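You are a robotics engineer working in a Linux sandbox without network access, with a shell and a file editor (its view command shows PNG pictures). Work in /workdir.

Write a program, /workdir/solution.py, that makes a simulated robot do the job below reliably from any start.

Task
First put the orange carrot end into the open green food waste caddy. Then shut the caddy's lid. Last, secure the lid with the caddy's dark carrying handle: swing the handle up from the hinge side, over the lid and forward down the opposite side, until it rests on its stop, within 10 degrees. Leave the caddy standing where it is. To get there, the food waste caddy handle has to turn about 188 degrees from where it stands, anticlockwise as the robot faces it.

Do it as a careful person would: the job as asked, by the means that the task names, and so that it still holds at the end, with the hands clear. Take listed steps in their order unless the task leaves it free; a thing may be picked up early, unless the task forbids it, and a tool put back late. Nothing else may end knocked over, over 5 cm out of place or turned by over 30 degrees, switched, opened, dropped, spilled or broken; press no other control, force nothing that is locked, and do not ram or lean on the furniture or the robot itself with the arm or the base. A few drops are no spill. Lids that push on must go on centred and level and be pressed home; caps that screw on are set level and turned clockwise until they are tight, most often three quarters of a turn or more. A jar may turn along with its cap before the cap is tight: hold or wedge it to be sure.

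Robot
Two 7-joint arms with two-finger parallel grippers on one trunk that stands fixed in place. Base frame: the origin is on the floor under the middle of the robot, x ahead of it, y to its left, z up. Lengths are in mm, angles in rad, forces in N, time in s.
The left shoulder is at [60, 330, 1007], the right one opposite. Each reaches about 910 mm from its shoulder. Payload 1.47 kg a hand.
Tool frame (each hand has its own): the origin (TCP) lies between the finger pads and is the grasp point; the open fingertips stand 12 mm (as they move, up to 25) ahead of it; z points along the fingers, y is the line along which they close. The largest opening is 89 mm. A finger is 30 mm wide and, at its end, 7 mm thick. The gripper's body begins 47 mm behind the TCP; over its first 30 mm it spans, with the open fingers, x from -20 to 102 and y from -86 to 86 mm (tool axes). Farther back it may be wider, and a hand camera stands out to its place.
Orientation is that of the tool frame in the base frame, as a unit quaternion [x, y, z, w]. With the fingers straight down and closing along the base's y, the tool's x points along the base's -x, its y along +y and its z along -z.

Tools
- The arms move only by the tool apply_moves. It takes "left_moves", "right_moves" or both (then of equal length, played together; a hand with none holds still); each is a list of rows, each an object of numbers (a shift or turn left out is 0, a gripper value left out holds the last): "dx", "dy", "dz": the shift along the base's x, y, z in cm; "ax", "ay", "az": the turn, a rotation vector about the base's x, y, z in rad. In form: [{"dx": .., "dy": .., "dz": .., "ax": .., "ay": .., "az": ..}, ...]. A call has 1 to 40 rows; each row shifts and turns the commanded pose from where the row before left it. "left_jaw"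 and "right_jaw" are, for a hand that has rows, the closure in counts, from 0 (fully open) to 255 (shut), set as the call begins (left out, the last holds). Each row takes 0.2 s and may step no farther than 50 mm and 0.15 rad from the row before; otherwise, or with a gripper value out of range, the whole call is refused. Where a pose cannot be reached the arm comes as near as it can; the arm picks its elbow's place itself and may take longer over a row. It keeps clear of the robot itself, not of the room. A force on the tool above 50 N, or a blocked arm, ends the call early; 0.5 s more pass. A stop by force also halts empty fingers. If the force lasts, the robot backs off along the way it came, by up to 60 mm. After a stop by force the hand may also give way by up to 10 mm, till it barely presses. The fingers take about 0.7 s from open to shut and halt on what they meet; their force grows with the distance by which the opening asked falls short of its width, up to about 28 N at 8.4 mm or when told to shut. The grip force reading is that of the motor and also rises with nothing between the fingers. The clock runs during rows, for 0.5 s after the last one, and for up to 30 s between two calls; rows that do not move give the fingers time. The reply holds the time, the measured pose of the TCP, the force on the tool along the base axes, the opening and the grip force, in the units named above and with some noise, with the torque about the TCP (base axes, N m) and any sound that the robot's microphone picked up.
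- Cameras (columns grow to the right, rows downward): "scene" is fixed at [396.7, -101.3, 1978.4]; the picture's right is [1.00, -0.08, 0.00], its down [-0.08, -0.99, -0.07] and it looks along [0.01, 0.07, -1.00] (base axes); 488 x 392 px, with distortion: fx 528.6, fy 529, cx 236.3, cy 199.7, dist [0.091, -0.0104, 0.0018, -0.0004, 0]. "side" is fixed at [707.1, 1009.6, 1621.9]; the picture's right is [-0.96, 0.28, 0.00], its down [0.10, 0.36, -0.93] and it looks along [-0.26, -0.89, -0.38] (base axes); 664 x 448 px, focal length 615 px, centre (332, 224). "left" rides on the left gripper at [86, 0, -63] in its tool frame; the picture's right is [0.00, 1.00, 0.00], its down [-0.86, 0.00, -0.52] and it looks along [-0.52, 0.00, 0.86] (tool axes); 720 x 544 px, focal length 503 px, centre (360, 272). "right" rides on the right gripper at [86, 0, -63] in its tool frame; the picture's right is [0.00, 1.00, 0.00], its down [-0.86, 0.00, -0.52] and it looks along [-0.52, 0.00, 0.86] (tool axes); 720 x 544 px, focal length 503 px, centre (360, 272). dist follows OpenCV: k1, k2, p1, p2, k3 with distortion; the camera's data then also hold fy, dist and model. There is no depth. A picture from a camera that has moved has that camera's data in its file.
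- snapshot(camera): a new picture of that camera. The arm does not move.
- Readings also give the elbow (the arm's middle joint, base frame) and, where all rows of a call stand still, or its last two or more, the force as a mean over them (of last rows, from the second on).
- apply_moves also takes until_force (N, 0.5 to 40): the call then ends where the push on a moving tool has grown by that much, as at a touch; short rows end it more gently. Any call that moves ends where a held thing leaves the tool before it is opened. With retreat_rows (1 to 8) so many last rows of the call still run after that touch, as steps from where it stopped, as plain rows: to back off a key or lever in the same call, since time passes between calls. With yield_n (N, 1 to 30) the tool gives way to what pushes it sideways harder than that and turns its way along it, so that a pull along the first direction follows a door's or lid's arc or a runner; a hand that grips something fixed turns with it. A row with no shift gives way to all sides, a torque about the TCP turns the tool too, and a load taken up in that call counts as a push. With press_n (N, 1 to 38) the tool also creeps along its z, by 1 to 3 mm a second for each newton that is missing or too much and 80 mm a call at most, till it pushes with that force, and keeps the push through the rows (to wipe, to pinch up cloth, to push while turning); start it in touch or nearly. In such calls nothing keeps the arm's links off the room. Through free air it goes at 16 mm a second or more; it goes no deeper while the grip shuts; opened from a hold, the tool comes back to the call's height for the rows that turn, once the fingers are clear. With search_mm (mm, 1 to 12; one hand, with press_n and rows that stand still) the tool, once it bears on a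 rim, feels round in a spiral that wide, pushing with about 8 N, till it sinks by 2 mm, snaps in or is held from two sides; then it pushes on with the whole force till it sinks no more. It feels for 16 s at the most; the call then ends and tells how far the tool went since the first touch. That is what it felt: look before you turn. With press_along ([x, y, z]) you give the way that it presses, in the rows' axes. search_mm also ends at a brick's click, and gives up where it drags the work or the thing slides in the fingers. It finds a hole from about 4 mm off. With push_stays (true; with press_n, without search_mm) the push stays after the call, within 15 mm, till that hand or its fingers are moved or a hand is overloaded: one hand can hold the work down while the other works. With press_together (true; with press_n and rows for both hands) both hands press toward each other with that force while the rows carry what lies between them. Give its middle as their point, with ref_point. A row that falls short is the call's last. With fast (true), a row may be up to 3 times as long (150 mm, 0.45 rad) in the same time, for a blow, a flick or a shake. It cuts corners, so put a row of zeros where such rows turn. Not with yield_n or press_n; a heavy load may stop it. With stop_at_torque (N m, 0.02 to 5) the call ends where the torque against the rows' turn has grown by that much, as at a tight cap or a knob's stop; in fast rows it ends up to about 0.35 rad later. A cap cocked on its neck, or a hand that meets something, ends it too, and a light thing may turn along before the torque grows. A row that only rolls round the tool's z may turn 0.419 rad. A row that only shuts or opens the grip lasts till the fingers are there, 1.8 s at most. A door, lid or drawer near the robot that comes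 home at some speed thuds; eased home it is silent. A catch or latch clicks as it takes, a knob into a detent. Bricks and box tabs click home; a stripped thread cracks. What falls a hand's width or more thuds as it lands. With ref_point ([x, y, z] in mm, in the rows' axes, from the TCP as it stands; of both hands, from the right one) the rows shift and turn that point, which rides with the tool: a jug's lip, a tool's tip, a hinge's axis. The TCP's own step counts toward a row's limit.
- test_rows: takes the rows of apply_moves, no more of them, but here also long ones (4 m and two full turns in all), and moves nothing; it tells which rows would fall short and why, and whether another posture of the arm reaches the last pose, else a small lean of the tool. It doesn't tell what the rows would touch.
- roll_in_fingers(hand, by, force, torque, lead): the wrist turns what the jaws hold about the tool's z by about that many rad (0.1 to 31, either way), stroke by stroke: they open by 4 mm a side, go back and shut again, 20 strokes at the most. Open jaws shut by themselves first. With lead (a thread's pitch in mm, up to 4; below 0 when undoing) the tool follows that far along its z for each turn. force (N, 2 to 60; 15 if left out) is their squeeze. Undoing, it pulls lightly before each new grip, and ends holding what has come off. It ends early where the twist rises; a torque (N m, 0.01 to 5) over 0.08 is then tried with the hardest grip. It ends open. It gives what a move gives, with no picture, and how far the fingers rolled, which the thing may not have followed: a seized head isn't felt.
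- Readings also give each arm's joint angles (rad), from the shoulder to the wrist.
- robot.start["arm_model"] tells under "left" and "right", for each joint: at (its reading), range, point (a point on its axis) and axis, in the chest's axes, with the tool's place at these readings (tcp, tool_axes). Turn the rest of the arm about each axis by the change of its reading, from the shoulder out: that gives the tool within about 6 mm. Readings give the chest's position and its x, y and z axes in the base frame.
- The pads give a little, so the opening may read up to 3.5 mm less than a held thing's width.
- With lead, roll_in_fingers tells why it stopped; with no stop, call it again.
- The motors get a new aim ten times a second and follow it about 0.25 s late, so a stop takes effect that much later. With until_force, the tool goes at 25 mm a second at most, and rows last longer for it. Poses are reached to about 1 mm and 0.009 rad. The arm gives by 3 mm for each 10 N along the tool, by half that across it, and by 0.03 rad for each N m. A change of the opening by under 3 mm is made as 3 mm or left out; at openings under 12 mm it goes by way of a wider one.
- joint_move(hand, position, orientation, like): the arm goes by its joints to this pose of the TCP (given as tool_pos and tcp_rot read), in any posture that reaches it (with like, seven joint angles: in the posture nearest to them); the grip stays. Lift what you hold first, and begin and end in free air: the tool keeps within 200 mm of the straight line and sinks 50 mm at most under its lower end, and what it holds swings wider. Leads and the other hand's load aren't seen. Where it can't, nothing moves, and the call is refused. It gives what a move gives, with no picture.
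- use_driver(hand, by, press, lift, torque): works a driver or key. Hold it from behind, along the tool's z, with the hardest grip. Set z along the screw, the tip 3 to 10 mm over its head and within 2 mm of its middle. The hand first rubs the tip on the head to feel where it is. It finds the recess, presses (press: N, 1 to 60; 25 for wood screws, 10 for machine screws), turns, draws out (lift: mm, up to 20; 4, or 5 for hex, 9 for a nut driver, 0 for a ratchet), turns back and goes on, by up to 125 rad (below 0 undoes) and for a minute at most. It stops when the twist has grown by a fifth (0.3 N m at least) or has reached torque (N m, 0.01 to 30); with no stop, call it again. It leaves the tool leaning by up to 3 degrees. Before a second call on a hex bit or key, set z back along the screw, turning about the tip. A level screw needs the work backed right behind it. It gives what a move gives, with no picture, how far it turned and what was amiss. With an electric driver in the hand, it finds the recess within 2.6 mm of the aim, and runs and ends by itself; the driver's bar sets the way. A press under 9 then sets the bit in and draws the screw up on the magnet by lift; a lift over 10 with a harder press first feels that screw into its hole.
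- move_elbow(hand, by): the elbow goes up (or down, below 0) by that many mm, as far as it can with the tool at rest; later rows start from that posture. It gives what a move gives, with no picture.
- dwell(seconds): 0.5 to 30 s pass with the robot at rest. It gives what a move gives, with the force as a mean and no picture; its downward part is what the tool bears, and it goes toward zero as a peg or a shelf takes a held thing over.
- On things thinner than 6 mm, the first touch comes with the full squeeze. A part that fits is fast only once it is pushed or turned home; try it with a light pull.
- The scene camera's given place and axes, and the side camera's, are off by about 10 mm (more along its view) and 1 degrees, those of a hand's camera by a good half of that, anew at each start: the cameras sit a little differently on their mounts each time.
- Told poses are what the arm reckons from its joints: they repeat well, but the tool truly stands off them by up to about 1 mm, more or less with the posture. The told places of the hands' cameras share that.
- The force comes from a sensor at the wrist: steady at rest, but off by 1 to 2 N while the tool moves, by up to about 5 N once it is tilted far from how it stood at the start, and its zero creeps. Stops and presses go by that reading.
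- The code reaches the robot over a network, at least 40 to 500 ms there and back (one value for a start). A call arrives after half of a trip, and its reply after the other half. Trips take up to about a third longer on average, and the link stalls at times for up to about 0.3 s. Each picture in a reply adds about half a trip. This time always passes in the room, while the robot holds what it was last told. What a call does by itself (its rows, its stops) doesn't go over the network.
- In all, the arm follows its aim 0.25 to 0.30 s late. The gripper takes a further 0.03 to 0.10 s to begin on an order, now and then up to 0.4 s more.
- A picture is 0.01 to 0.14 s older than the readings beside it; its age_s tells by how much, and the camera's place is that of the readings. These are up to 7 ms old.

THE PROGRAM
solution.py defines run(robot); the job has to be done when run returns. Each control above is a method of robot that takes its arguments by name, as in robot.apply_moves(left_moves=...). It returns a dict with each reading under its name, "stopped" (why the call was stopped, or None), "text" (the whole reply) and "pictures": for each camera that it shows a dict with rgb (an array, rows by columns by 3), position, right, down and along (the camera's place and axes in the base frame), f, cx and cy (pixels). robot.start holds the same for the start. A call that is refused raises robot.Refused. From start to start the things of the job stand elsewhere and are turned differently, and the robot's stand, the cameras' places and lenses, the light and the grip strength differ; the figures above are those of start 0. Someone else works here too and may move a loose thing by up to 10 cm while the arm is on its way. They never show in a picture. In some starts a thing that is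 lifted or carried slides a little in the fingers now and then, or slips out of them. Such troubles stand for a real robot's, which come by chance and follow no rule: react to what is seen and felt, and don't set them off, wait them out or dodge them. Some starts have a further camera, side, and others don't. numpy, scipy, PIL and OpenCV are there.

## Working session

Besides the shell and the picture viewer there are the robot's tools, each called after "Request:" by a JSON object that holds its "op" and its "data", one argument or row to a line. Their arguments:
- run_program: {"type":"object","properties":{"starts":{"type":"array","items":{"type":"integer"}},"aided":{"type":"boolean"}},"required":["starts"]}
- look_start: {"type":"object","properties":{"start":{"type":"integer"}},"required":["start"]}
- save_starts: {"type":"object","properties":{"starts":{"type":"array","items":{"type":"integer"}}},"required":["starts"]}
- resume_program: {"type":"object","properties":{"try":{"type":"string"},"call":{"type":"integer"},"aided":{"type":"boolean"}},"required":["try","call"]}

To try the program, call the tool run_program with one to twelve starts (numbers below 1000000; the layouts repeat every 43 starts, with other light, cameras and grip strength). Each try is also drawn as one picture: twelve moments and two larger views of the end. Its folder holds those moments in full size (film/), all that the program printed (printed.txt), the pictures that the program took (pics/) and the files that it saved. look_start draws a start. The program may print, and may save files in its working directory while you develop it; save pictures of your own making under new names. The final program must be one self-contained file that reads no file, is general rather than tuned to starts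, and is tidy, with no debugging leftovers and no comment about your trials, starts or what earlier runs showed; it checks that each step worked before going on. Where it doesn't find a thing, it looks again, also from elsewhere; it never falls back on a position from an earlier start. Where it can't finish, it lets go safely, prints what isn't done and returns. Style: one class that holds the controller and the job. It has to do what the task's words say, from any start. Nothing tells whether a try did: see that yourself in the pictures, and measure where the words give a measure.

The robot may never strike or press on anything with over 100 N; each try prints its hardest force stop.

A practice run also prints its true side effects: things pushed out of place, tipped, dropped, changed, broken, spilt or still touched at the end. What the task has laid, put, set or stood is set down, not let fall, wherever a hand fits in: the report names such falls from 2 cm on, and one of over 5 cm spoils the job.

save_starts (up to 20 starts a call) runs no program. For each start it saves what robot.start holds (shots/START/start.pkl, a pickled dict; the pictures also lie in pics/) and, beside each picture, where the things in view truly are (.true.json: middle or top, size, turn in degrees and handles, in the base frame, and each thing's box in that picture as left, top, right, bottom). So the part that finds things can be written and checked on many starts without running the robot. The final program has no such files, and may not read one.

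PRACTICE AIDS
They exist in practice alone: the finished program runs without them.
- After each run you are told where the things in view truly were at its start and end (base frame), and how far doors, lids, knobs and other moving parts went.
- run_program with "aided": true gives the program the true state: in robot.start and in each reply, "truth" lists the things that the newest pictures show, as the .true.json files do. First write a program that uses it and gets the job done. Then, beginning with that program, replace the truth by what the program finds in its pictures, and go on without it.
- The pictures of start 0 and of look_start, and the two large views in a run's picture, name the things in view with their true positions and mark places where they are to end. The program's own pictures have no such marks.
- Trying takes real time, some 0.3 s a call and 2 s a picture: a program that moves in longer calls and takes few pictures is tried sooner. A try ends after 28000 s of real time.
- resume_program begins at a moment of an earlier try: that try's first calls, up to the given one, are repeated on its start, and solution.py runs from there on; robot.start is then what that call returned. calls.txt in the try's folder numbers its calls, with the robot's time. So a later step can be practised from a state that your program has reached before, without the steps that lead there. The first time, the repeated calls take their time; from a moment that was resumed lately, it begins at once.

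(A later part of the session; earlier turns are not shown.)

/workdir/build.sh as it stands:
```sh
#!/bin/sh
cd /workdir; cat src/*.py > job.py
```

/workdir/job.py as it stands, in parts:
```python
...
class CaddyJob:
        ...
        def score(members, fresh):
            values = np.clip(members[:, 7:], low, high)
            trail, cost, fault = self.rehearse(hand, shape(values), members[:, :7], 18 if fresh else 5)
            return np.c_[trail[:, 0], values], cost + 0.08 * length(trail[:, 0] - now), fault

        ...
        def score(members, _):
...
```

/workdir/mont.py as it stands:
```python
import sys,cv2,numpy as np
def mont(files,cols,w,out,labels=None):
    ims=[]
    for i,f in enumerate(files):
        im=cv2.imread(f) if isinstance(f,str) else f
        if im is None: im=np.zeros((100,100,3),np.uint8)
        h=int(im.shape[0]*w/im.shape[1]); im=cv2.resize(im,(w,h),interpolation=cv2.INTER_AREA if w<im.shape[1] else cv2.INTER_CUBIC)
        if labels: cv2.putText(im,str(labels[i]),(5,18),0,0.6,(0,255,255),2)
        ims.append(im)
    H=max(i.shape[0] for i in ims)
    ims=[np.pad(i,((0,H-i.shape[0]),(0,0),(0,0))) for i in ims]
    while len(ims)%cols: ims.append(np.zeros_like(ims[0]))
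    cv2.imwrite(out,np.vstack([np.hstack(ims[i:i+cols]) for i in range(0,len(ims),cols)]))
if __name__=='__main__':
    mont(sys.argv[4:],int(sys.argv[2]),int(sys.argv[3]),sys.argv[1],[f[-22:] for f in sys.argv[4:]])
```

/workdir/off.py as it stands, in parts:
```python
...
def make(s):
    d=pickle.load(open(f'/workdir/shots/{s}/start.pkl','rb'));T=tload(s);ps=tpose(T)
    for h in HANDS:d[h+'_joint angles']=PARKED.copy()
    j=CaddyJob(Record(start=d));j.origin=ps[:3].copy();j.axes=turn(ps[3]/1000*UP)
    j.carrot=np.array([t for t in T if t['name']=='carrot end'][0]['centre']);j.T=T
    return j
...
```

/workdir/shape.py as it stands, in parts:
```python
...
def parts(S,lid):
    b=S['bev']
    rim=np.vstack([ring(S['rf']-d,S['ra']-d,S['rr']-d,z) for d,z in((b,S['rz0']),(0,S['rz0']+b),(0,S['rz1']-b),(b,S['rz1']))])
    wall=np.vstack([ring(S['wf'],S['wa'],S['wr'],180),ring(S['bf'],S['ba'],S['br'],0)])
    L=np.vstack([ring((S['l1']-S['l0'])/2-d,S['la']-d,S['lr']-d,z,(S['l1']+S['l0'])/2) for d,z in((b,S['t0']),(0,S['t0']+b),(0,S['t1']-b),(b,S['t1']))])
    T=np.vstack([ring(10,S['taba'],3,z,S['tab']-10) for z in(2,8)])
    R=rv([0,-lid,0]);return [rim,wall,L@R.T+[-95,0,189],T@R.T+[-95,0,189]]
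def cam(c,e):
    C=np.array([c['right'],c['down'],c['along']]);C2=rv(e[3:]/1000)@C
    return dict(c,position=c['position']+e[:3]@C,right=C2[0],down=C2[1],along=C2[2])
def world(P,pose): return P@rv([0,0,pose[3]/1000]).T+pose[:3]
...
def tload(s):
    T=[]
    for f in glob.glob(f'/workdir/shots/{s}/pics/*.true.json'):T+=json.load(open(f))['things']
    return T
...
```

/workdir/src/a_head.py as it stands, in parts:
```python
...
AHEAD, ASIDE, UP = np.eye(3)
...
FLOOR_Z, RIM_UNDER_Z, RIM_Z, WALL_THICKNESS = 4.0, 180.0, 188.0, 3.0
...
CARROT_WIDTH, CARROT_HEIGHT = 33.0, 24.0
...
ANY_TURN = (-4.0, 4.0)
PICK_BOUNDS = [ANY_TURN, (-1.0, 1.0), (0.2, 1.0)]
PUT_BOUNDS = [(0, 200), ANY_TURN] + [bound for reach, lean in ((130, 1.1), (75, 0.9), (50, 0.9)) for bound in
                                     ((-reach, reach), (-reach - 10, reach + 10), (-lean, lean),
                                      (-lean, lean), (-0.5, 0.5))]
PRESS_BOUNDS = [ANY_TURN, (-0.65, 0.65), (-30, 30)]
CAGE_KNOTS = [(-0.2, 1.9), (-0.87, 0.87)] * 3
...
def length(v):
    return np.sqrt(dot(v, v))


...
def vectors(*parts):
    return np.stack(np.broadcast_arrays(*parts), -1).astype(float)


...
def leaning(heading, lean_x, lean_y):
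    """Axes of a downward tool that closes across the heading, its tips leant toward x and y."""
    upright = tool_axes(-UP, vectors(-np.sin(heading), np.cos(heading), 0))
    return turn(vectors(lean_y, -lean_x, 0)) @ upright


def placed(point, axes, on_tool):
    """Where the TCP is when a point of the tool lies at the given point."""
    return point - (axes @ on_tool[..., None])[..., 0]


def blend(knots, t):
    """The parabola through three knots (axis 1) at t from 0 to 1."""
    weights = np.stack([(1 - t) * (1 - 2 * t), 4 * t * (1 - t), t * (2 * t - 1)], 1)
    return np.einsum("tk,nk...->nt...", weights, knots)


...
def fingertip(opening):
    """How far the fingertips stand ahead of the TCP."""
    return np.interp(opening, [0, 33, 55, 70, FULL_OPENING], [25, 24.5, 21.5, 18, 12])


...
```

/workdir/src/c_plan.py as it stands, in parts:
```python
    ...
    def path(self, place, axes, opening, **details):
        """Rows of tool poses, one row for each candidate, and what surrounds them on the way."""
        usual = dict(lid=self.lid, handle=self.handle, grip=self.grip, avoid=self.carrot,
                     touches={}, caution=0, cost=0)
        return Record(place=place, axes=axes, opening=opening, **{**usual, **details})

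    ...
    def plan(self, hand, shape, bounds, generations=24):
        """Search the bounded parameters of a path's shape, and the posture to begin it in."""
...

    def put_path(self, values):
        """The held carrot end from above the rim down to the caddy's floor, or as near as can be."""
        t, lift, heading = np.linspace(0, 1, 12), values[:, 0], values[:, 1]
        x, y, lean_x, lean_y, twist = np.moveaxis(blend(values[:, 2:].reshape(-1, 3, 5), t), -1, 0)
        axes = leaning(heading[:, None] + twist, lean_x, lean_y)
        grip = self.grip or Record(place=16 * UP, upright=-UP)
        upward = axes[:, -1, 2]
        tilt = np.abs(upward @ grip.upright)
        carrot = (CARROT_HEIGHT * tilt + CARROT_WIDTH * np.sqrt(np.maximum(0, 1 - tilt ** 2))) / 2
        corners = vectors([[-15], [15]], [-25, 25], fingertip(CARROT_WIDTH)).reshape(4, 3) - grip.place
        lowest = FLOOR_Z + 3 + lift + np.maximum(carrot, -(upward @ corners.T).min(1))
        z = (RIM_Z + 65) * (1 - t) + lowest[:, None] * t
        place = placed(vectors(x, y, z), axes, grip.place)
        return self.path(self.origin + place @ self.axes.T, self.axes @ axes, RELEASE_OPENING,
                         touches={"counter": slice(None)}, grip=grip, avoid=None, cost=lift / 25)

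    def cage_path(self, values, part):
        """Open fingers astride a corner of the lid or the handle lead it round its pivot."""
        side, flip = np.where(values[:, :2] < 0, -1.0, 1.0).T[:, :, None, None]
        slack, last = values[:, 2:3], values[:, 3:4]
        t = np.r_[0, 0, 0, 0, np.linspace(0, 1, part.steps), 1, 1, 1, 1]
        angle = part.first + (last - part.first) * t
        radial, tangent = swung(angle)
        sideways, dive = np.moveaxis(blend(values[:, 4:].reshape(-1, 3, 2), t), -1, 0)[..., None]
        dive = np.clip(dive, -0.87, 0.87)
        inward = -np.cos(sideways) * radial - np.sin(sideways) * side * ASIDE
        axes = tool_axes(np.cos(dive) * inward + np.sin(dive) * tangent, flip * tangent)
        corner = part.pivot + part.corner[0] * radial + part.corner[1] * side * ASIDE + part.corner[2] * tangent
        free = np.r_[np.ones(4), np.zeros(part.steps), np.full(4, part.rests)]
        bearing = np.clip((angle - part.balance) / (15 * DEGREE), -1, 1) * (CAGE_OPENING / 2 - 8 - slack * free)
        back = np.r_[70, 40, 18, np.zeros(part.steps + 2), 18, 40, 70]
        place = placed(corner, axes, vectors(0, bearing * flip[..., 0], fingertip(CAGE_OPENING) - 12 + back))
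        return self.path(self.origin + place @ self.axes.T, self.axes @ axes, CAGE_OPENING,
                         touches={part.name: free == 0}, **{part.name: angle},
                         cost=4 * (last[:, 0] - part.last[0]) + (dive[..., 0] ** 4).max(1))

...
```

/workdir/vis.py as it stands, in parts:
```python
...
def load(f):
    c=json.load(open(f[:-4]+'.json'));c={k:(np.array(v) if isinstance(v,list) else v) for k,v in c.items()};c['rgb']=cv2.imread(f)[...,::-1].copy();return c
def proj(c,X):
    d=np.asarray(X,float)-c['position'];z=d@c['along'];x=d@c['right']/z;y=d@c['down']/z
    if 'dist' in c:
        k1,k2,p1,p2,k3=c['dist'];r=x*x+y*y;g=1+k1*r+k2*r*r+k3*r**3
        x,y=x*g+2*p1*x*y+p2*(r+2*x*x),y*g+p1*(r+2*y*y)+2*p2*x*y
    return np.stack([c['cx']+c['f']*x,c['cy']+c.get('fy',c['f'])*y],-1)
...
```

```bash
cd /workdir
time python off.py pick,put,lid,press,handle | sed -E 's/ [0-9]+s//g; s/  +/ /g'
```

```text
0 [499. -57.] yaw 71 | pick l c 0.3 f 0.12 v 0.06 | pick r c 0.2 f 0.20 v 0.05 | put l c 2.1 f 0.18 v 42.86 | put r c 1.2 f 0.27 v 15.54 | lid l c 0.3 f 0.16 v 0.10 | lid r c 0.3 f 0.14 v 0.10 | press l c 0.2 f 0.33 v -0.12 | press r c 0.2 f 0.33 v -0.12 | handle l c 0.6 f 0.28 v 0.89 | handle r c 0.5 f 0.28 v -0.72
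1 [460. -58.] yaw 163 | pick l c 0.3 f 0.13 v 0.04 | pick r c 0.5 f 0.14 v -0.37 | put l c 0.5 f 0.25 v 1.96 | put r c 0.2 f 0.16 v 0.00 | lid l c 0.5 f 0.24 v 0.10 | lid r c 0.4 f 0.26 v 0.10 | press l c 0.2 f 0.26 v -0.01 | press r c 0.1 f 0.23 v -0.00 | handle l c 4.5 f 0.33 v 0.13 | handle r c 4.2 f 0.23 v 0.95
2 [523. 36.] yaw -68 | pick l c 0.8 f 0.15 v -0.35 | pick r c 41.8 f16.18 v -1.00 | put l c 1.6 f 0.19 v 29.08 | put r c 0.2 f 0.12 v 0.00 | lid l c 0.3 f 0.15 v 0.10 | lid r c 0.3 f 0.19 v 0.10 | press l c 0.3 f 0.37 v -0.20 | press r c 0.2 f 0.35 v -0.14 | handle l c 0.5 f 0.30 v 0.98 | handle r c 0.6 f 0.24 v -0.47
3 [548. 36.] yaw -147 | pick l c 0.5 f 0.20 v -0.37 | pick r c 48.5 f29.00 v -1.00 | put l c 0.8 f 0.18 v 11.60 | put r c 0.4 f 0.16 v 0.00 | lid l c 0.3 f 0.16 v 0.10 | lid r c 1.0 f 0.36 v 0.10 | press l c 0.2 f 0.29 v -0.09 | press r c 0.2 f 0.30 v -0.10 | handle l c 2.8 f 0.19 v 0.77 | handle r c 20.6 f 1.49 v -0.87
4 [ 439. -102.] yaw 120 | pick l c 0.4 f 0.13 v -0.37 | pick r c 26.0 f 4.67 v -1.00 | put l c 0.2 f 0.18 v 0.00 | put r c 0.5 f 0.22 v 0.00 | lid l c 1.2 f 0.30 v 0.10 | lid r c 0.2 f 0.16 v 0.10 | press l c 0.2 f 0.27 v -0.01 | press r c 0.1 f 0.23 v -0.00 | handle l c 15.4 f 2.37 v -0.14 | handle r c 4.1 f 0.20 v 0.13
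5 [585. 83.] yaw 174 | pick l c 1.5 f 0.15 v 0.49 | pick r c 48.6 f29.35 v -1.00 | put l c 1.0 f 0.33 v 13.09 | put r c 0.4 f 0.47 v 0.24 | lid l c 0.7 f 0.29 v 0.10 | lid r c 0.4 f 0.21 v 0.10 | press l c 0.2 f 0.28 v -0.01 | press r c 0.4 f 0.37 v -0.27 | handle l c 4.8 f 0.28 v 0.48 | handle r c 4.2 f 0.36 v 0.60
6 [684. 113.] yaw 31 | pick l c 3.6 f 0.20 v -0.63 | pick r c 53.0 f42.10 v -0.98 | put l c 1.6 f 0.27 v 29.47 | put r c 8.9 f 0.19 v199.09 | lid l c 0.8 f 0.32 v 0.15 | lid r c 36.8 f14.87 v 0.52 | press l c 0.7 f 0.37 v -0.47 | press r c 33.7 f13.64 v -0.65 | handle l c 3.9 f 0.39 v 0.26 | handle r c 53.6 f54.95 v -0.41
7 [614. -4.] yaw -35 | pick l c 0.4 f 0.12 v -0.37 | pick r c 43.2 f18.22 v -1.00 | put l c 5.5 f 0.18 v126.56 | put r c 0.3 f 0.12 v 0.00 | lid l c 1.3 f 0.35 v 0.30 | lid r c 0.5 f 0.26 v 0.15 | press l c 0.7 f 0.37 v -0.50 | press r c 0.5 f 0.38 v -0.38 | handle l c 30.0 f 7.58 v 0.52 | handle r c 3.1 f 0.23 v 0.33
8 [ 585. -109.] yaw -177 | pick l c 0.3 f 0.15 v 0.21 | pick r c 0.3 f 0.21 v 0.13 | put l c 1.4 f 0.13 v 27.96 | put r c 0.4 f 0.30 v 0.00 | lid l c 0.4 f 0.22 v 0.10 | lid r c 0.4 f 0.30 v 0.10 | press l c 0.4 f 0.38 v -0.31 | press r c 0.2 f 0.27 v -0.01 | handle l c 3.9 f 0.35 v -0.48 | handle r c 4.4 f 0.40 v 0.89
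9 [467. -38.] yaw -128 | pick l c 1.3 f 0.19 v -0.16 | pick r c 25.0 f 4.09 v -1.00 | put l c 0.9 f 0.29 v 12.53 | put r c 0.2 f 0.25 v 0.00 | lid l c 0.2 f 0.12 v 0.10 | lid r c 0.5 f 0.25 v 0.10 | press l c 0.2 f 0.31 v -0.11 | press r c 0.1 f 0.22 v -0.00 | handle l c 1.5 f 0.43 v -0.47 | handle r c 0.7 f 0.32 v 0.23
10 [ 447. -112.] yaw 136 | pick l c 0.4 f 0.15 v -0.37 | pick r c 3.7 f 0.23 v -1.00 | put l c 0.4 f 0.33 v 0.00 | put r c 0.2 f 0.09 v 0.00 | lid l c 0.8 f 0.36 v 0.10 | lid r c 0.3 f 0.15 v 0.10 | press l c 0.2 f 0.30 v -0.01 | press r c 0.1 f 0.22 v -0.00 | handle l c 7.8 f 0.27 v -0.81 | handle r c 4.1 f 0.22 v 0.42
11 [438. -37.] yaw 127 | pick l c 0.3 f 0.18 v 0.01 | pick r c 0.9 f 0.20 v -0.31 | put l c 0.6 f 0.29 v 7.78 | put r c 0.8 f 0.27 v 8.69 | lid l c 0.8 f 0.34 v 0.10 | lid r c 0.2 f 0.18 v 0.10 | press l c 0.1 f 0.23 v -0.00 | press r c 0.1 f 0.24 v -0.00 | handle l c 4.8 f 0.56 v -0.95 | handle r c 3.9 f 0.31 v 0.22
12 [513. 11.] yaw 71 | pick l c 0.3 f 0.15 v 0.03 | pick r c 9.1 f 0.84 v -1.00 | put l c 0.4 f 0.23 v 1.83 | put r c 3.4 f 0.15 v 73.51 | lid l c 0.3 f 0.14 v 0.10 | lid r c 0.3 f 0.17 v 0.10 | press l c 0.2 f 0.28 v -0.09 | press r c 0.3 f 0.37 v -0.25 | handle l c 3.2 f 0.23 v 0.30 | handle r c 0.5 f 0.30 v -0.41
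13 [588. 54.] yaw -131 | pick l c 4.3 f 0.31 v 0.32 | pick r c 28.5 f 5.43 v -1.00 | put l c 0.5 f 0.39 v 0.65 | put r c 0.8 f 0.27 v 9.47 | lid l c 0.3 f 0.15 v 0.10 | lid r c 0.7 f 0.30 v 0.10 | press l c 0.2 f 0.37 v -0.16 | press r c 0.3 f 0.37 v -0.19 | handle l c 2.0 f 0.17 v 0.26 | handle r c 1.6 f 0.33 v 0.60
14 [537. 32.] yaw -40 | pick l c 0.5 f 0.15 v -0.37 | pick r c 46.3 f23.87 v -1.00 | put l c 4.8 f 0.17 v107.09 | put r c 0.5 f 0.22 v 1.69 | lid l c 0.4 f 0.30 v 0.11 | lid r c 0.5 f 0.12 v 0.13 | press l c 0.3 f 0.38 v -0.26 | press r c 0.3 f 0.38 v -0.24 | handle l c 0.9 f 0.33 v 0.44 | handle r c 1.1 f 0.22 v 0.13
15 [627. -71.] yaw 3 | pick l c 0.7 f 0.17 v -0.37 | pick r c 5.2 f 0.34 v -1.00 | put l c 1.9 f 0.29 v 38.49 | put r c 4.3 f 0.27 v 97.43 | lid l c 1.2 f 0.39 v 0.11 | lid r c 1.5 f 0.34 v 0.21 | press l c 0.9 f 0.36 v -0.59 | press r c 0.6 f 0.38 v -0.42 | handle l c 3.9 f 0.36 v 0.14 | handle r c 5.4 f 0.30 v 0.80
16 [576. 71.] yaw 54 | pick l c 2.6 f 0.27 v -0.42 | pick r c 31.4 f 5.31 v -1.00 | put l c 0.3 f 0.33 v 0.11 | put r c 5.0 f 0.17 v116.25 | lid l c 0.4 f 0.35 v 0.12 | lid r c 0.5 f 0.30 v 0.11 | press l c 0.3 f 0.37 v -0.17 | press r c 0.7 f 0.37 v -0.51 | handle l c 3.2 f 0.21 v 0.95 | handle r c 3.4 f 0.49 v 1.00
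17 [ 611. -122.] yaw 40 | pick l c 0.4 f 0.14 v -0.37 | pick r c 0.4 f 0.11 v -0.37 | put l c 1.1 f 0.09 v 19.79 | put r c 5.3 f 0.21 v123.13 | lid l c 0.5 f 0.20 v 0.12 | lid r c 0.4 f 0.22 v 0.10 | press l c 0.8 f 0.37 v -0.53 | press r c 0.4 f 0.38 v -0.33 | handle l c 0.6 f 0.20 v -0.91 | handle r c 0.5 f 0.31 v -0.51
18 [ 548. -227.] yaw 169 | pick l c 0.3 f 0.13 v -0.00 | pick r c 0.3 f 0.17 v 0.15 | put l c 0.9 f 0.19 v 13.36 | put r c 0.2 f 0.09 v 0.00 | lid l c 0.7 f 0.37 v 0.10 | lid r c 0.5 f 0.23 v 0.10 | press l c 0.6 f 0.37 v -0.46 | press r c 0.1 f 0.22 v -0.00 | handle l c 4.1 f 0.35 v -0.81 | handle r c 4.5 f 0.35 v -0.77
19 [ 624. -182.] yaw 4 | pick l c 0.3 f 0.13 v 0.04 | pick r c 0.4 f 0.20 v 0.21 | put l c 4.8 f 0.25 v110.70 | put r c 5.6 f 0.20 v130.52 | lid l c 0.8 f 0.31 v 0.15 | lid r c 1.5 f 0.29 v 0.22 | press l c 21.2 f 4.30 v -0.65 | press r c 0.4 f 0.38 v -0.32 | handle l c 4.0 f 0.25 v 0.49 | handle r c 11.6 f 0.90 v 0.89
20 [ 710. -124.] yaw 39 | pick l c 0.3 f 0.13 v 0.05 | pick r c 0.5 f 0.12 v -0.42 | put l c 2.1 f 0.29 v 40.47 | put r c 5.6 f 0.32 v124.72 | lid l c 0.6 f 0.41 v 0.13 | lid r c 0.6 f 0.30 v 0.15 | press l c 21.0 f 4.11 v -0.65 | press r c 0.9 f 0.37 v -0.59 | handle l c 3.2 f 0.29 v 0.93 | handle r c 1.1 f 0.30 v -0.04
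21 [452. -59.] yaw 103 | pick l c 0.3 f 0.15 v 0.03 | pick r c 1.6 f 0.20 v -0.67 | put l c 0.3 f 0.25 v 0.00 | put r c 0.8 f 0.39 v 6.63 | lid l c 0.5 f 0.21 v 0.10 | lid r c 0.2 f 0.16 v 0.10 | press l c 0.2 f 0.26 v -0.01 | press r c 0.2 f 0.26 v -0.01 | handle l c 0.8 f 0.29 v 0.95 | handle r c 3.3 f 0.20 v 0.31
22 [612. -51.] yaw 161 | pick l c 1.5 f 0.30 v 0.11 | pick r c 2.6 f 0.19 v -0.75 | put l c 1.0 f 0.41 v 16.47 | put r c 0.4 f 0.29 v 0.00 | lid l c 0.9 f 0.37 v 0.14 | lid r c 0.4 f 0.18 v 0.10 | press l c 0.3 f 0.37 v -0.24 | press r c 0.2 f 0.36 v -0.15 | handle l c 9.2 f 0.32 v 0.03 | handle r c 4.1 f 0.37 v 0.69
23 [ 631. -192.] yaw 14 | pick l c 0.3 f 0.13 v 0.04 | pick r c 0.4 f 0.10 v -0.37 | put l c 4.5 f 0.34 v 97.91 | put r c 5.2 f 0.21 v120.18 | lid l c 0.8 f 0.27 v 0.19 | lid r c 0.9 f 0.32 v 0.18 | press l c 21.5 f 4.45 v -0.65 | press r c 0.4 f 0.38 v -0.33 | handle l c 3.9 f 0.30 v 0.17 | handle r c 14.2 f 1.22 v 0.67
24 [549. -64.] yaw 126 | pick l c 0.3 f 0.13 v 0.06 | pick r c 0.6 f 0.12 v -0.39 | put l c 0.5 f 0.21 v 4.85 | put r c 0.4 f 0.22 v 0.00 | lid l c 0.7 f 0.26 v 0.10 | lid r c 0.2 f 0.16 v 0.10 | press l c 0.2 f 0.35 v -0.13 | press r c 0.2 f 0.31 v -0.10 | handle l c 1.0 f 0.49 v -0.84 | handle r c 1.5 f 0.19 v -0.32
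25 [501. 23.] yaw -140 | pick l c 1.2 f 0.27 v 0.08 | pick r c 30.6 f 6.80 v -0.93 | put l c 1.1 f 0.17 v 18.01 | put r c 0.2 f 0.14 v 0.00 | lid l c 0.3 f 0.19 v 0.10 | lid r c 0.7 f 0.34 v 0.10 | press l c 0.2 f 0.28 v -0.01 | press r c 0.2 f 0.26 v -0.01 | handle l c 2.1 f 0.17 v 0.71 | handle r c 6.5 f 0.65 v 0.25
26 [583. 2.] yaw -137 | pick l c 0.6 f 0.11 v -0.50 | pick r c 51.7 f37.85 v -1.00 | put l c 0.3 f 0.23 v 0.00 | put r c 0.4 f 0.25 v 0.00 | lid l c 0.3 f 0.15 v 0.10 | lid r c 0.6 f 0.29 v 0.10 | press l c 0.3 f 0.37 v -0.21 | press r c 0.2 f 0.33 v -0.12 | handle l c 1.6 f 0.30 v 0.77 | handle r c 1.5 f 0.33 v 0.16
27 [585. 8.] yaw -36 | pick l c 1.1 f 0.12 v -0.65 | pick r c 51.9 f38.13 v -1.00 | put l c 5.3 f 0.19 v121.75 | put r c 0.2 f 0.13 v 0.00 | lid l c 0.8 f 0.27 v 0.16 | lid r c 0.5 f 0.24 v 0.12 | press l c 0.6 f 0.37 v -0.42 | press r c 0.4 f 0.38 v -0.32 | handle l c 10.2 f 1.08 v 0.78 | handle r c 4.0 f 0.20 v -0.28
28 [613. -73.] yaw 62 | pick l c 0.4 f 0.12 v -0.37 | pick r c 0.4 f 0.10 v -0.37 | put l c 1.2 f 0.35 v 17.25 | put r c 4.3 f 0.26 v 95.60 | lid l c 0.4 f 0.18 v 0.10 | lid r c 0.3 f 0.16 v 0.10 | press l c 0.5 f 0.38 v -0.40 | press r c 0.5 f 0.37 v -0.36 | handle l c 0.6 f 0.25 v -0.78 | handle r c 0.5 f 0.28 v -0.47
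29 [565. 73.] yaw 82 | pick l c 1.0 f 0.14 v -0.25 | pick r c 28.9 f 5.50 v 0.92 | put l c 1.4 f 0.38 v 24.16 | put r c 2.8 f 0.37 v 57.02 | lid l c 0.3 f 0.15 v 0.10 | lid r c 0.3 f 0.16 v 0.10 | press l c 0.2 f 0.30 v -0.10 | press r c 0.6 f 0.37 v -0.45 | handle l c 0.7 f 0.23 v -0.38 | handle r c 0.7 f 0.36 v 0.80
real	5m35.713s
user	10m21.984s
sys	0m9.497s
```

```bash
cd /workdir; python - <<'E'
s=open('src/c_plan.py').read()
i=s.index('    def put_path');j=s.index('    def cage_path')
s=s[:i]+'''    def put_path(self, values):
        """The held carrot end from above the rim down to the caddy's floor, or as near as can be."""
        t, lift = np.linspace(0, 1, 12), values[:, 0]
        bends = values[:, 6:].reshape(-1, 2, 5) ** 3 * [90, 90, 0.7, 0.7, 0.6]
        course = values[:, None, 1:6] + blend(np.pad(bends, ((0, 0), (0, 1), (0, 0))), t)
        x, y, lean_x, lean_y, heading = np.moveaxis(course, -1, 0)
        axes = leaning(heading, lean_x, lean_y)
        grip = self.grip or Record(place=16 * UP, upright=-UP)
        upward = axes[:, -1, 2]
        tilt = np.abs(upward @ grip.upright)
        carrot = (CARROT_HEIGHT * tilt + CARROT_WIDTH * np.sqrt(np.maximum(0, 1 - tilt ** 2))) / 2
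        corners = vectors([[-15], [15]], [-25, 25], fingertip(CARROT_WIDTH)).reshape(4, 3) - grip.place
        lowest = (FLOOR_Z + 3 + lift + np.maximum(carrot, -(upward @ corners.T).min(1)))[:, None]
        above = (RIM_Z + 65 - lowest) * (1 - t)
        centre = vectors(x - 0.7 * above * values[:, 3:4], y - 0.7 * above * values[:, 4:5], lowest + above)
        return self.path(self.origin + placed(centre, axes, grip.place) @ self.axes.T, self.axes @ axes,
                         RELEASE_OPENING, touches={"counter": slice(None)}, grip=grip, avoid=None,
                         cost=lift / 25)

'''+s[j:]
open('src/c_plan.py','w').write(s)
s=open('src/a_head.py').read()
i=s.index('PUT_BOUNDS');j=s.index('PRESS_BOUNDS')
s=s[:i]+'PUT_BOUNDS = [(-50, 50), (-62, 62), (-0.75, 0.75), (-0.75, 0.75), ANY_TURN] + [(-1, 1)] * 10\n'+s[j:]
open('src/a_head.py','w').write(s)
E
./build.sh; cat > t.py <<'E'
from off import *
def one(s):
    j=make(s);o=f'{s}'
    for lift in((0,0),(0,45)):
      for k in range(3):
        t=time.time();p=j.plan('left',j.put_path,[lift]+PUT_BOUNDS,30);o+=f' | c{p.cost:5.1f} f{p.fault:4.1f} L{p.values[0,0]:3.0f}'
    return o+f' {time.time()-t:.0f}s'
from multiprocessing import Pool
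with Pool(2) as p:
    for r in p.imap(one,[0,2,6,7,8,14,15,19,20,23,27,29]):print(r,flush=True)
E
python t.py
```

```text
0 | c  0.2 f 0.1 L  0 | c  0.2 f 0.1 L  0 | c  0.2 f 0.1 L  0 | c  0.3 f 0.2 L  1 | c  0.7 f 0.1 L 11 | c  0.2 f 0.1 L  0 2s
2 | c  0.5 f 0.2 L  0 | c  0.4 f 0.1 L  0 | c  0.3 f 0.1 L  0 | c  1.0 f 0.1 L 15 | c  0.8 f 0.2 L 13 | c  0.3 f 0.1 L  0 2s
6 | c  0.3 f 0.1 L  0 | c  0.4 f 0.2 L  0 | c  1.5 f 0.3 L  0 | c  0.3 f 0.2 L  1 | c  1.0 f 0.1 L 18 | c  0.7 f 0.2 L 10 2s
7 | c 14.6 f 1.8 L  0 | c 21.4 f 4.7 L  0 | c 23.3 f 4.9 L  0 | c 16.7 f 1.9 L 37 | c  9.5 f 0.7 L 44 | c 22.4 f 4.5 L  1 3s
8 | c  0.2 f 0.0 L  0 | c  0.2 f 0.1 L  0 | c  0.3 f 0.1 L  0 | c  0.3 f 0.0 L  0 | c  0.2 f 0.1 L  0 | c  0.7 f 0.1 L 11 2s
14 | c 20.0 f 2.9 L  0 | c 22.1 f 4.4 L  0 | c 20.0 f 3.8 L  0 | c  6.0 f 0.5 L 45 | c  4.5 f 0.1 L 35 | c  9.7 f 0.7 L 19 2s
15 | c  0.9 f 0.2 L  0 | c  0.3 f 0.1 L  0 | c  0.3 f 0.3 L  0 | c  0.3 f 0.1 L  0 | c  1.3 f 0.1 L 24 | c  0.3 f 0.1 L  0 2s
19 | c  4.4 f 0.5 L  0 | c  7.6 f 1.0 L  0 | c  9.6 f 1.2 L  0 | c  3.3 f 0.3 L 25 | c  1.8 f 0.1 L 34 | c 12.3 f 1.6 L 15 3s
20 | c  8.1 f 1.0 L  0 | c  8.7 f 1.1 L  0 | c  8.4 f 1.1 L  0 | c  4.8 f 0.5 L 26 | c  1.2 f 0.2 L 21 | c  1.2 f 0.2 L 18 3s
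23 | c  4.6 f 0.6 L  0 | c  6.7 f 0.8 L  0 | c  7.9 f 1.0 L  0 | c  0.9 f 0.2 L 10 | c  1.2 f 0.2 L 22 | c  2.0 f 0.2 L 39 2s
27 | c 23.6 f 4.9 L  0 | c 12.9 f 1.2 L  0 | c 23.4 f 4.7 L  0 | c 13.9 f 1.4 L 37 | c  5.4 f 0.2 L 43 | c 19.2 f 3.4 L 12 3s
29 | c  0.1 f 0.1 L  0 | c  0.2 f 0.1 L  0 | c  0.2 f 0.1 L  0 | c  0.2 f 0.1 L  0 | c  0.3 f 0.1 L  0 | c  0.2 f 0.1 L  0 2s
```

```bash
cd /workdir; cat > t.py <<'E'
from off import *
def evolveB(self, population, spread, score, generations):
    members, cost, fault = score(population, True)
    for generation in range(generations):
        progress = generation / generations
        best = np.argsort(cost)[:int(90 - 70 * progress)]
        picks = self.random.integers(len(best), size=(3, 160))
        parents, a, b = members[best[picks]]
        leaders = members[best[self.random.integers(len(best) // 4, size=160)]]
        size = self.random.uniform(0.1, 1, (160, 1)) * 0.03 ** progress
        changed = self.random.random(parents.shape) < 0.4
        kin = (length((a - b)[:, :7])[:,None] < 2)
        children = parents + changed * size * spread * self.random.normal(size=parents.shape)
        children += self.random.uniform(0, 0.9, (160, 1)) * (kin*(a - b) + (length((leaders - parents)[:, :7])[:,None] < 2)*(leaders - parents))
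        members, cost, fault = (np.concatenate([old[best], new]) for old, new in zip((members, cost, fault), score(children, False)))
    best = np.argmin(cost)
    return members[best], cost[best], fault[best]
def one(s):
    j=make(s);o=f'{s}'
    for ev,g in((None,30),(evolveB,30),(evolveB,70)):
      if ev:j.evolve=ev.__get__(j)
      for k in range(4):
        t=time.time();p=j.plan('left',j.put_path,[(0,0)]+PUT_BOUNDS,g);o+=f' {p.cost:4.1f}/{p.fault:3.1f}'
      o+=f' {time.time()-t:.0f}s |'
    return o
from multiprocessing import Pool
with Pool(2) as p:
    for r in p.imap(one,[7,14,19,20,23,27]):print(r,flush=True)
E
python t.py
```

```text
7 14.6/1.8 21.4/4.7 23.3/4.9 16.0/2.1 2s | 16.6/2.3 23.3/4.6 23.1/4.8 16.2/2.2 2s | 20.5/4.4 23.2/4.5 19.1/3.0  7.4/0.7 5s |
14 20.0/2.9 22.1/4.4 20.0/3.8 20.9/4.1 2s | 21.9/4.3  9.7/0.7 23.9/5.1 21.7/4.3 2s | 22.3/4.6  4.2/0.2 18.6/3.3  3.8/0.2 5s |
19  4.4/0.5  7.6/1.0  9.6/1.2 11.3/1.5 2s |  9.3/1.2  7.3/0.9  7.5/1.0 10.8/1.5 2s |  9.9/1.3  7.4/0.9 11.2/1.5  5.9/0.7 4s |
20  8.1/1.0  8.7/1.1  8.4/1.1 23.0/5.3 2s |  6.3/0.8  8.6/1.1  6.5/0.8  5.5/0.7 2s |  3.6/0.5  4.4/0.5  8.0/1.0  4.0/0.5 4s |
23  4.6/0.6  6.7/0.8  7.9/1.0  8.6/1.1 2s |  5.0/0.6  5.6/0.7  4.8/0.6  4.7/0.6 2s |  0.9/0.2  5.3/0.7  3.5/0.5  3.6/0.5 5s |
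27 23.6/4.9 12.9/1.2 23.4/4.7 21.8/3.7 2s | 20.1/3.2 23.7/4.9 18.0/2.6 22.1/4.2 2s | 23.5/5.0 22.7/4.5 23.3/4.9 23.4/4.9 5s |
```

```bash
cd /workdir
cat > t.py <<'E'
from off import *
import vis,shape
E=pickle.load(open('camerr.pkl','rb'));ims=[]
for s,k,ps,e in E:
    d=pickle.load(open(f'shots/{s}/start.pkl','rb'));c=shape.cam(d['pictures'][k],e);T=tload(s)
    car=np.array([t for t in T if t['name']=='carrot end'][0]['centre']);u=vis.proj(c,car);x,y=u.astype(int)
    f=cv2.GaussianBlur(c['rgb'].astype(np.float32),(0,0),.7);R,G,B=np.moveaxis(f,-1,0)
    t=(G-.65*R-.35*B)/(R+G+B+30);o=(R-G)/(R+G+B+30);yb=(G-B)/(R+G+B+30)
    S=dict(shape.SH,wf=88.3,wa=100.7,wr=33,bf=76.3,ba=89.3,br=33,rr=41,lr=40);m=np.zeros(t.shape,np.uint8)
    for P in shape.parts(S,np.radians(108))[:3]:cv2.fillConvexPoly(m,cv2.convexHull(vis.proj(c,shape.world(P,ps)).astype(np.int32)),1)
    i=cv2.erode(m,np.ones((5,5)))>0;ou=cv2.dilate(m,np.ones((7,7)))==0
    if 8<x<t.shape[1]-8 and 8<y<t.shape[0]-8:
        w=(slice(y-4,y+5),slice(x-4,x+5));cs=f'o {np.percentile(o[w],[25,75])} yb {np.median(yb[w]):.2f} br {np.median(R[w]):.0f}';ims.append(c['rgb'][max(0,y-20):y+20,max(0,x-20):x+20,::-1])
    else:cs='out'
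    if s%2==0:print(s,k,'green',np.percentile(t[i],[2,10,50])*100,'rest',np.percentile(t[ou],[50,90,99])*100,'o_rest',np.percentile(o[ou],[50,95]),cs)
from mont import mont
mont([cv2.resize(i,(120,120),interpolation=cv2.INTER_CUBIC) for i in ims],12,120,'view/a.png')
E
python t.py
```

```text
0 scene green [ 9.38 12.29 16.72] rest [-1.57 -0.78 -0.42] o_rest [0.05 0.06] o [0.17 0.25] yb 0.16 br 131
0 side green [ 9.61 11.46 15.34] rest [-0.72 -0.33  0.29] o_rest [0.04 0.05] o [0.24 0.3 ] yb 0.16 br 115
2 scene green [ 5.75  7.35 15.96] rest [-0.35  0.27  0.81] o_rest [0.02 0.03] o [0.15 0.2 ] yb 0.15 br 162
2 side green [-0.32  3.15 15.71] rest [-1.04 -0.65 -0.21] o_rest [0.04 0.05] o [0.22 0.27] yb 0.15 br 145
4 scene green [ 5.54 12.1  18.39] rest [-1.69 -1.09 -0.53] o_rest [0.05 0.07] o [0.19 0.23] yb 0.15 br 141
4 side green [ 2.92  9.4  16.55] rest [-0.55 -0.27  0.18] o_rest [0.03 0.04] o [0.21 0.26] yb 0.14 br 123
6 scene green [10.   11.66 16.04] rest [-1.35 -0.82 -0.31] o_rest [0.05 0.05] o [0.19 0.24] yb 0.16 br 144
6 side green [-0.68  7.66 14.87] rest [-1.06 -0.58  4.65] o_rest [0.05 0.06] o [0.26 0.32] yb 0.17 br 112
8 scene green [ 8.7  14.84 18.44] rest [-0.85 -0.35  0.43] o_rest [0.03 0.05] o [0.16 0.23] yb 0.16 br 189
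8 side green [-0.21  8.68 16.07] rest [-1.36 -1.11 -0.5 ] o_rest [0.05 0.06] o [0.24 0.29] yb 0.15 br 124
10 scene green [10.24 14.75 19.18] rest [-1.   -0.24  0.16] o_rest [0.04 0.05] o [0.19 0.25] yb 0.15 br 123
10 side green [ 6.72 12.05 16.54] rest [-0.6  -0.35  0.18] o_rest [0.04 0.04] o [0.16 0.26] yb 0.15 br 108
12 scene green [11.91 15.55 19.37] rest [-0.41  0.14  0.69] o_rest [0.02 0.04] o [0.15 0.21] yb 0.16 br 133
12 side green [ 9.52 12.96 16.45] rest [-0.25  0.05  0.5 ] o_rest [0.02 0.03] o [0.16 0.25] yb 0.15 br 130
14 scene green [ 8.84 13.79 16.94] rest [-0.02  0.56  0.87] o_rest [0.02 0.03] o [0.16 0.22] yb 0.16 br 151
14 side green [ 3.59  5.6  16.64] rest [-0.5  -0.24  0.25] o_rest [0.03 0.04] o [0.22 0.27] yb 0.15 br 126
16 scene green [10.74 12.16 17.48] rest [-0.97 -0.44 -0.12] o_rest [0.03 0.04] o [0.17 0.23] yb 0.15 br 123
16 side green [ 8.2  11.06 15.49] rest [-1.15 -0.78 -0.2 ] o_rest [0.04 0.05] o [0.23 0.27] yb 0.15 br 117
18 scene green [ 8.   13.26 17.84] rest [-0.89 -0.25  0.14] o_rest [0.04 0.05] o [0.16 0.22] yb 0.14 br 112
18 side green [ 0.14  5.48 15.68] rest [-1.54 -1.23 -0.66] o_rest [0.05 0.06] o [0.24 0.28] yb 0.15 br 127
20 scene green [ 8.21 10.42 14.33] rest [-2.33 -1.55 -0.21] o_rest [0.05 0.06] o [0.2  0.25] yb 0.14 br 176
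20 side green [ 7.16  9.21 15.11] rest [-1.09 -0.64 -0.17] o_rest [0.04 0.05] o [0.23 0.28] yb 0.16 br 131
22 scene green [ 8.92 14.84 18.65] rest [-1.18 -0.58  0.22] o_rest [0.05 0.06] o [0.2  0.24] yb 0.16 br 151
22 side green [-0.46  9.01 16.27] rest [-0.94 -0.58  0.08] o_rest [0.04 0.05] o [0.25 0.3 ] yb 0.15 br 118
24 scene green [ 5.25 13.37 19.32] rest [-1.08 -0.15  0.99] o_rest [0.04 0.05] o [0.17 0.24] yb 0.16 br 202
24 side green [ 9.31 13.29 16.68] rest [-0.49 -0.27  0.14] o_rest [0.03 0.04] o [0.2  0.26] yb 0.15 br 117
26 scene green [ 5.41  7.04 16.53] rest [-1.5  -0.79 -0.4 ] o_rest [0.05 0.06] o [0.19 0.23] yb 0.16 br 156
26 side green [ 0.79  8.27 12.41] rest [-0.73 -0.29  0.29] o_rest [0.04 0.05] o [0.2  0.26] yb 0.16 br 147
28 scene green [ 8.36 10.06 15.25] rest [-1.75 -1.25 -0.55] o_rest [0.04 0.05] o [0.15 0.24] yb 0.15 br 146
28 side green [-1.69  1.68 14.62] rest [-1.27 -0.44  3.35] o_rest [0.04 0.06] o [0.05 0.25] yb 0.08 br 142
```

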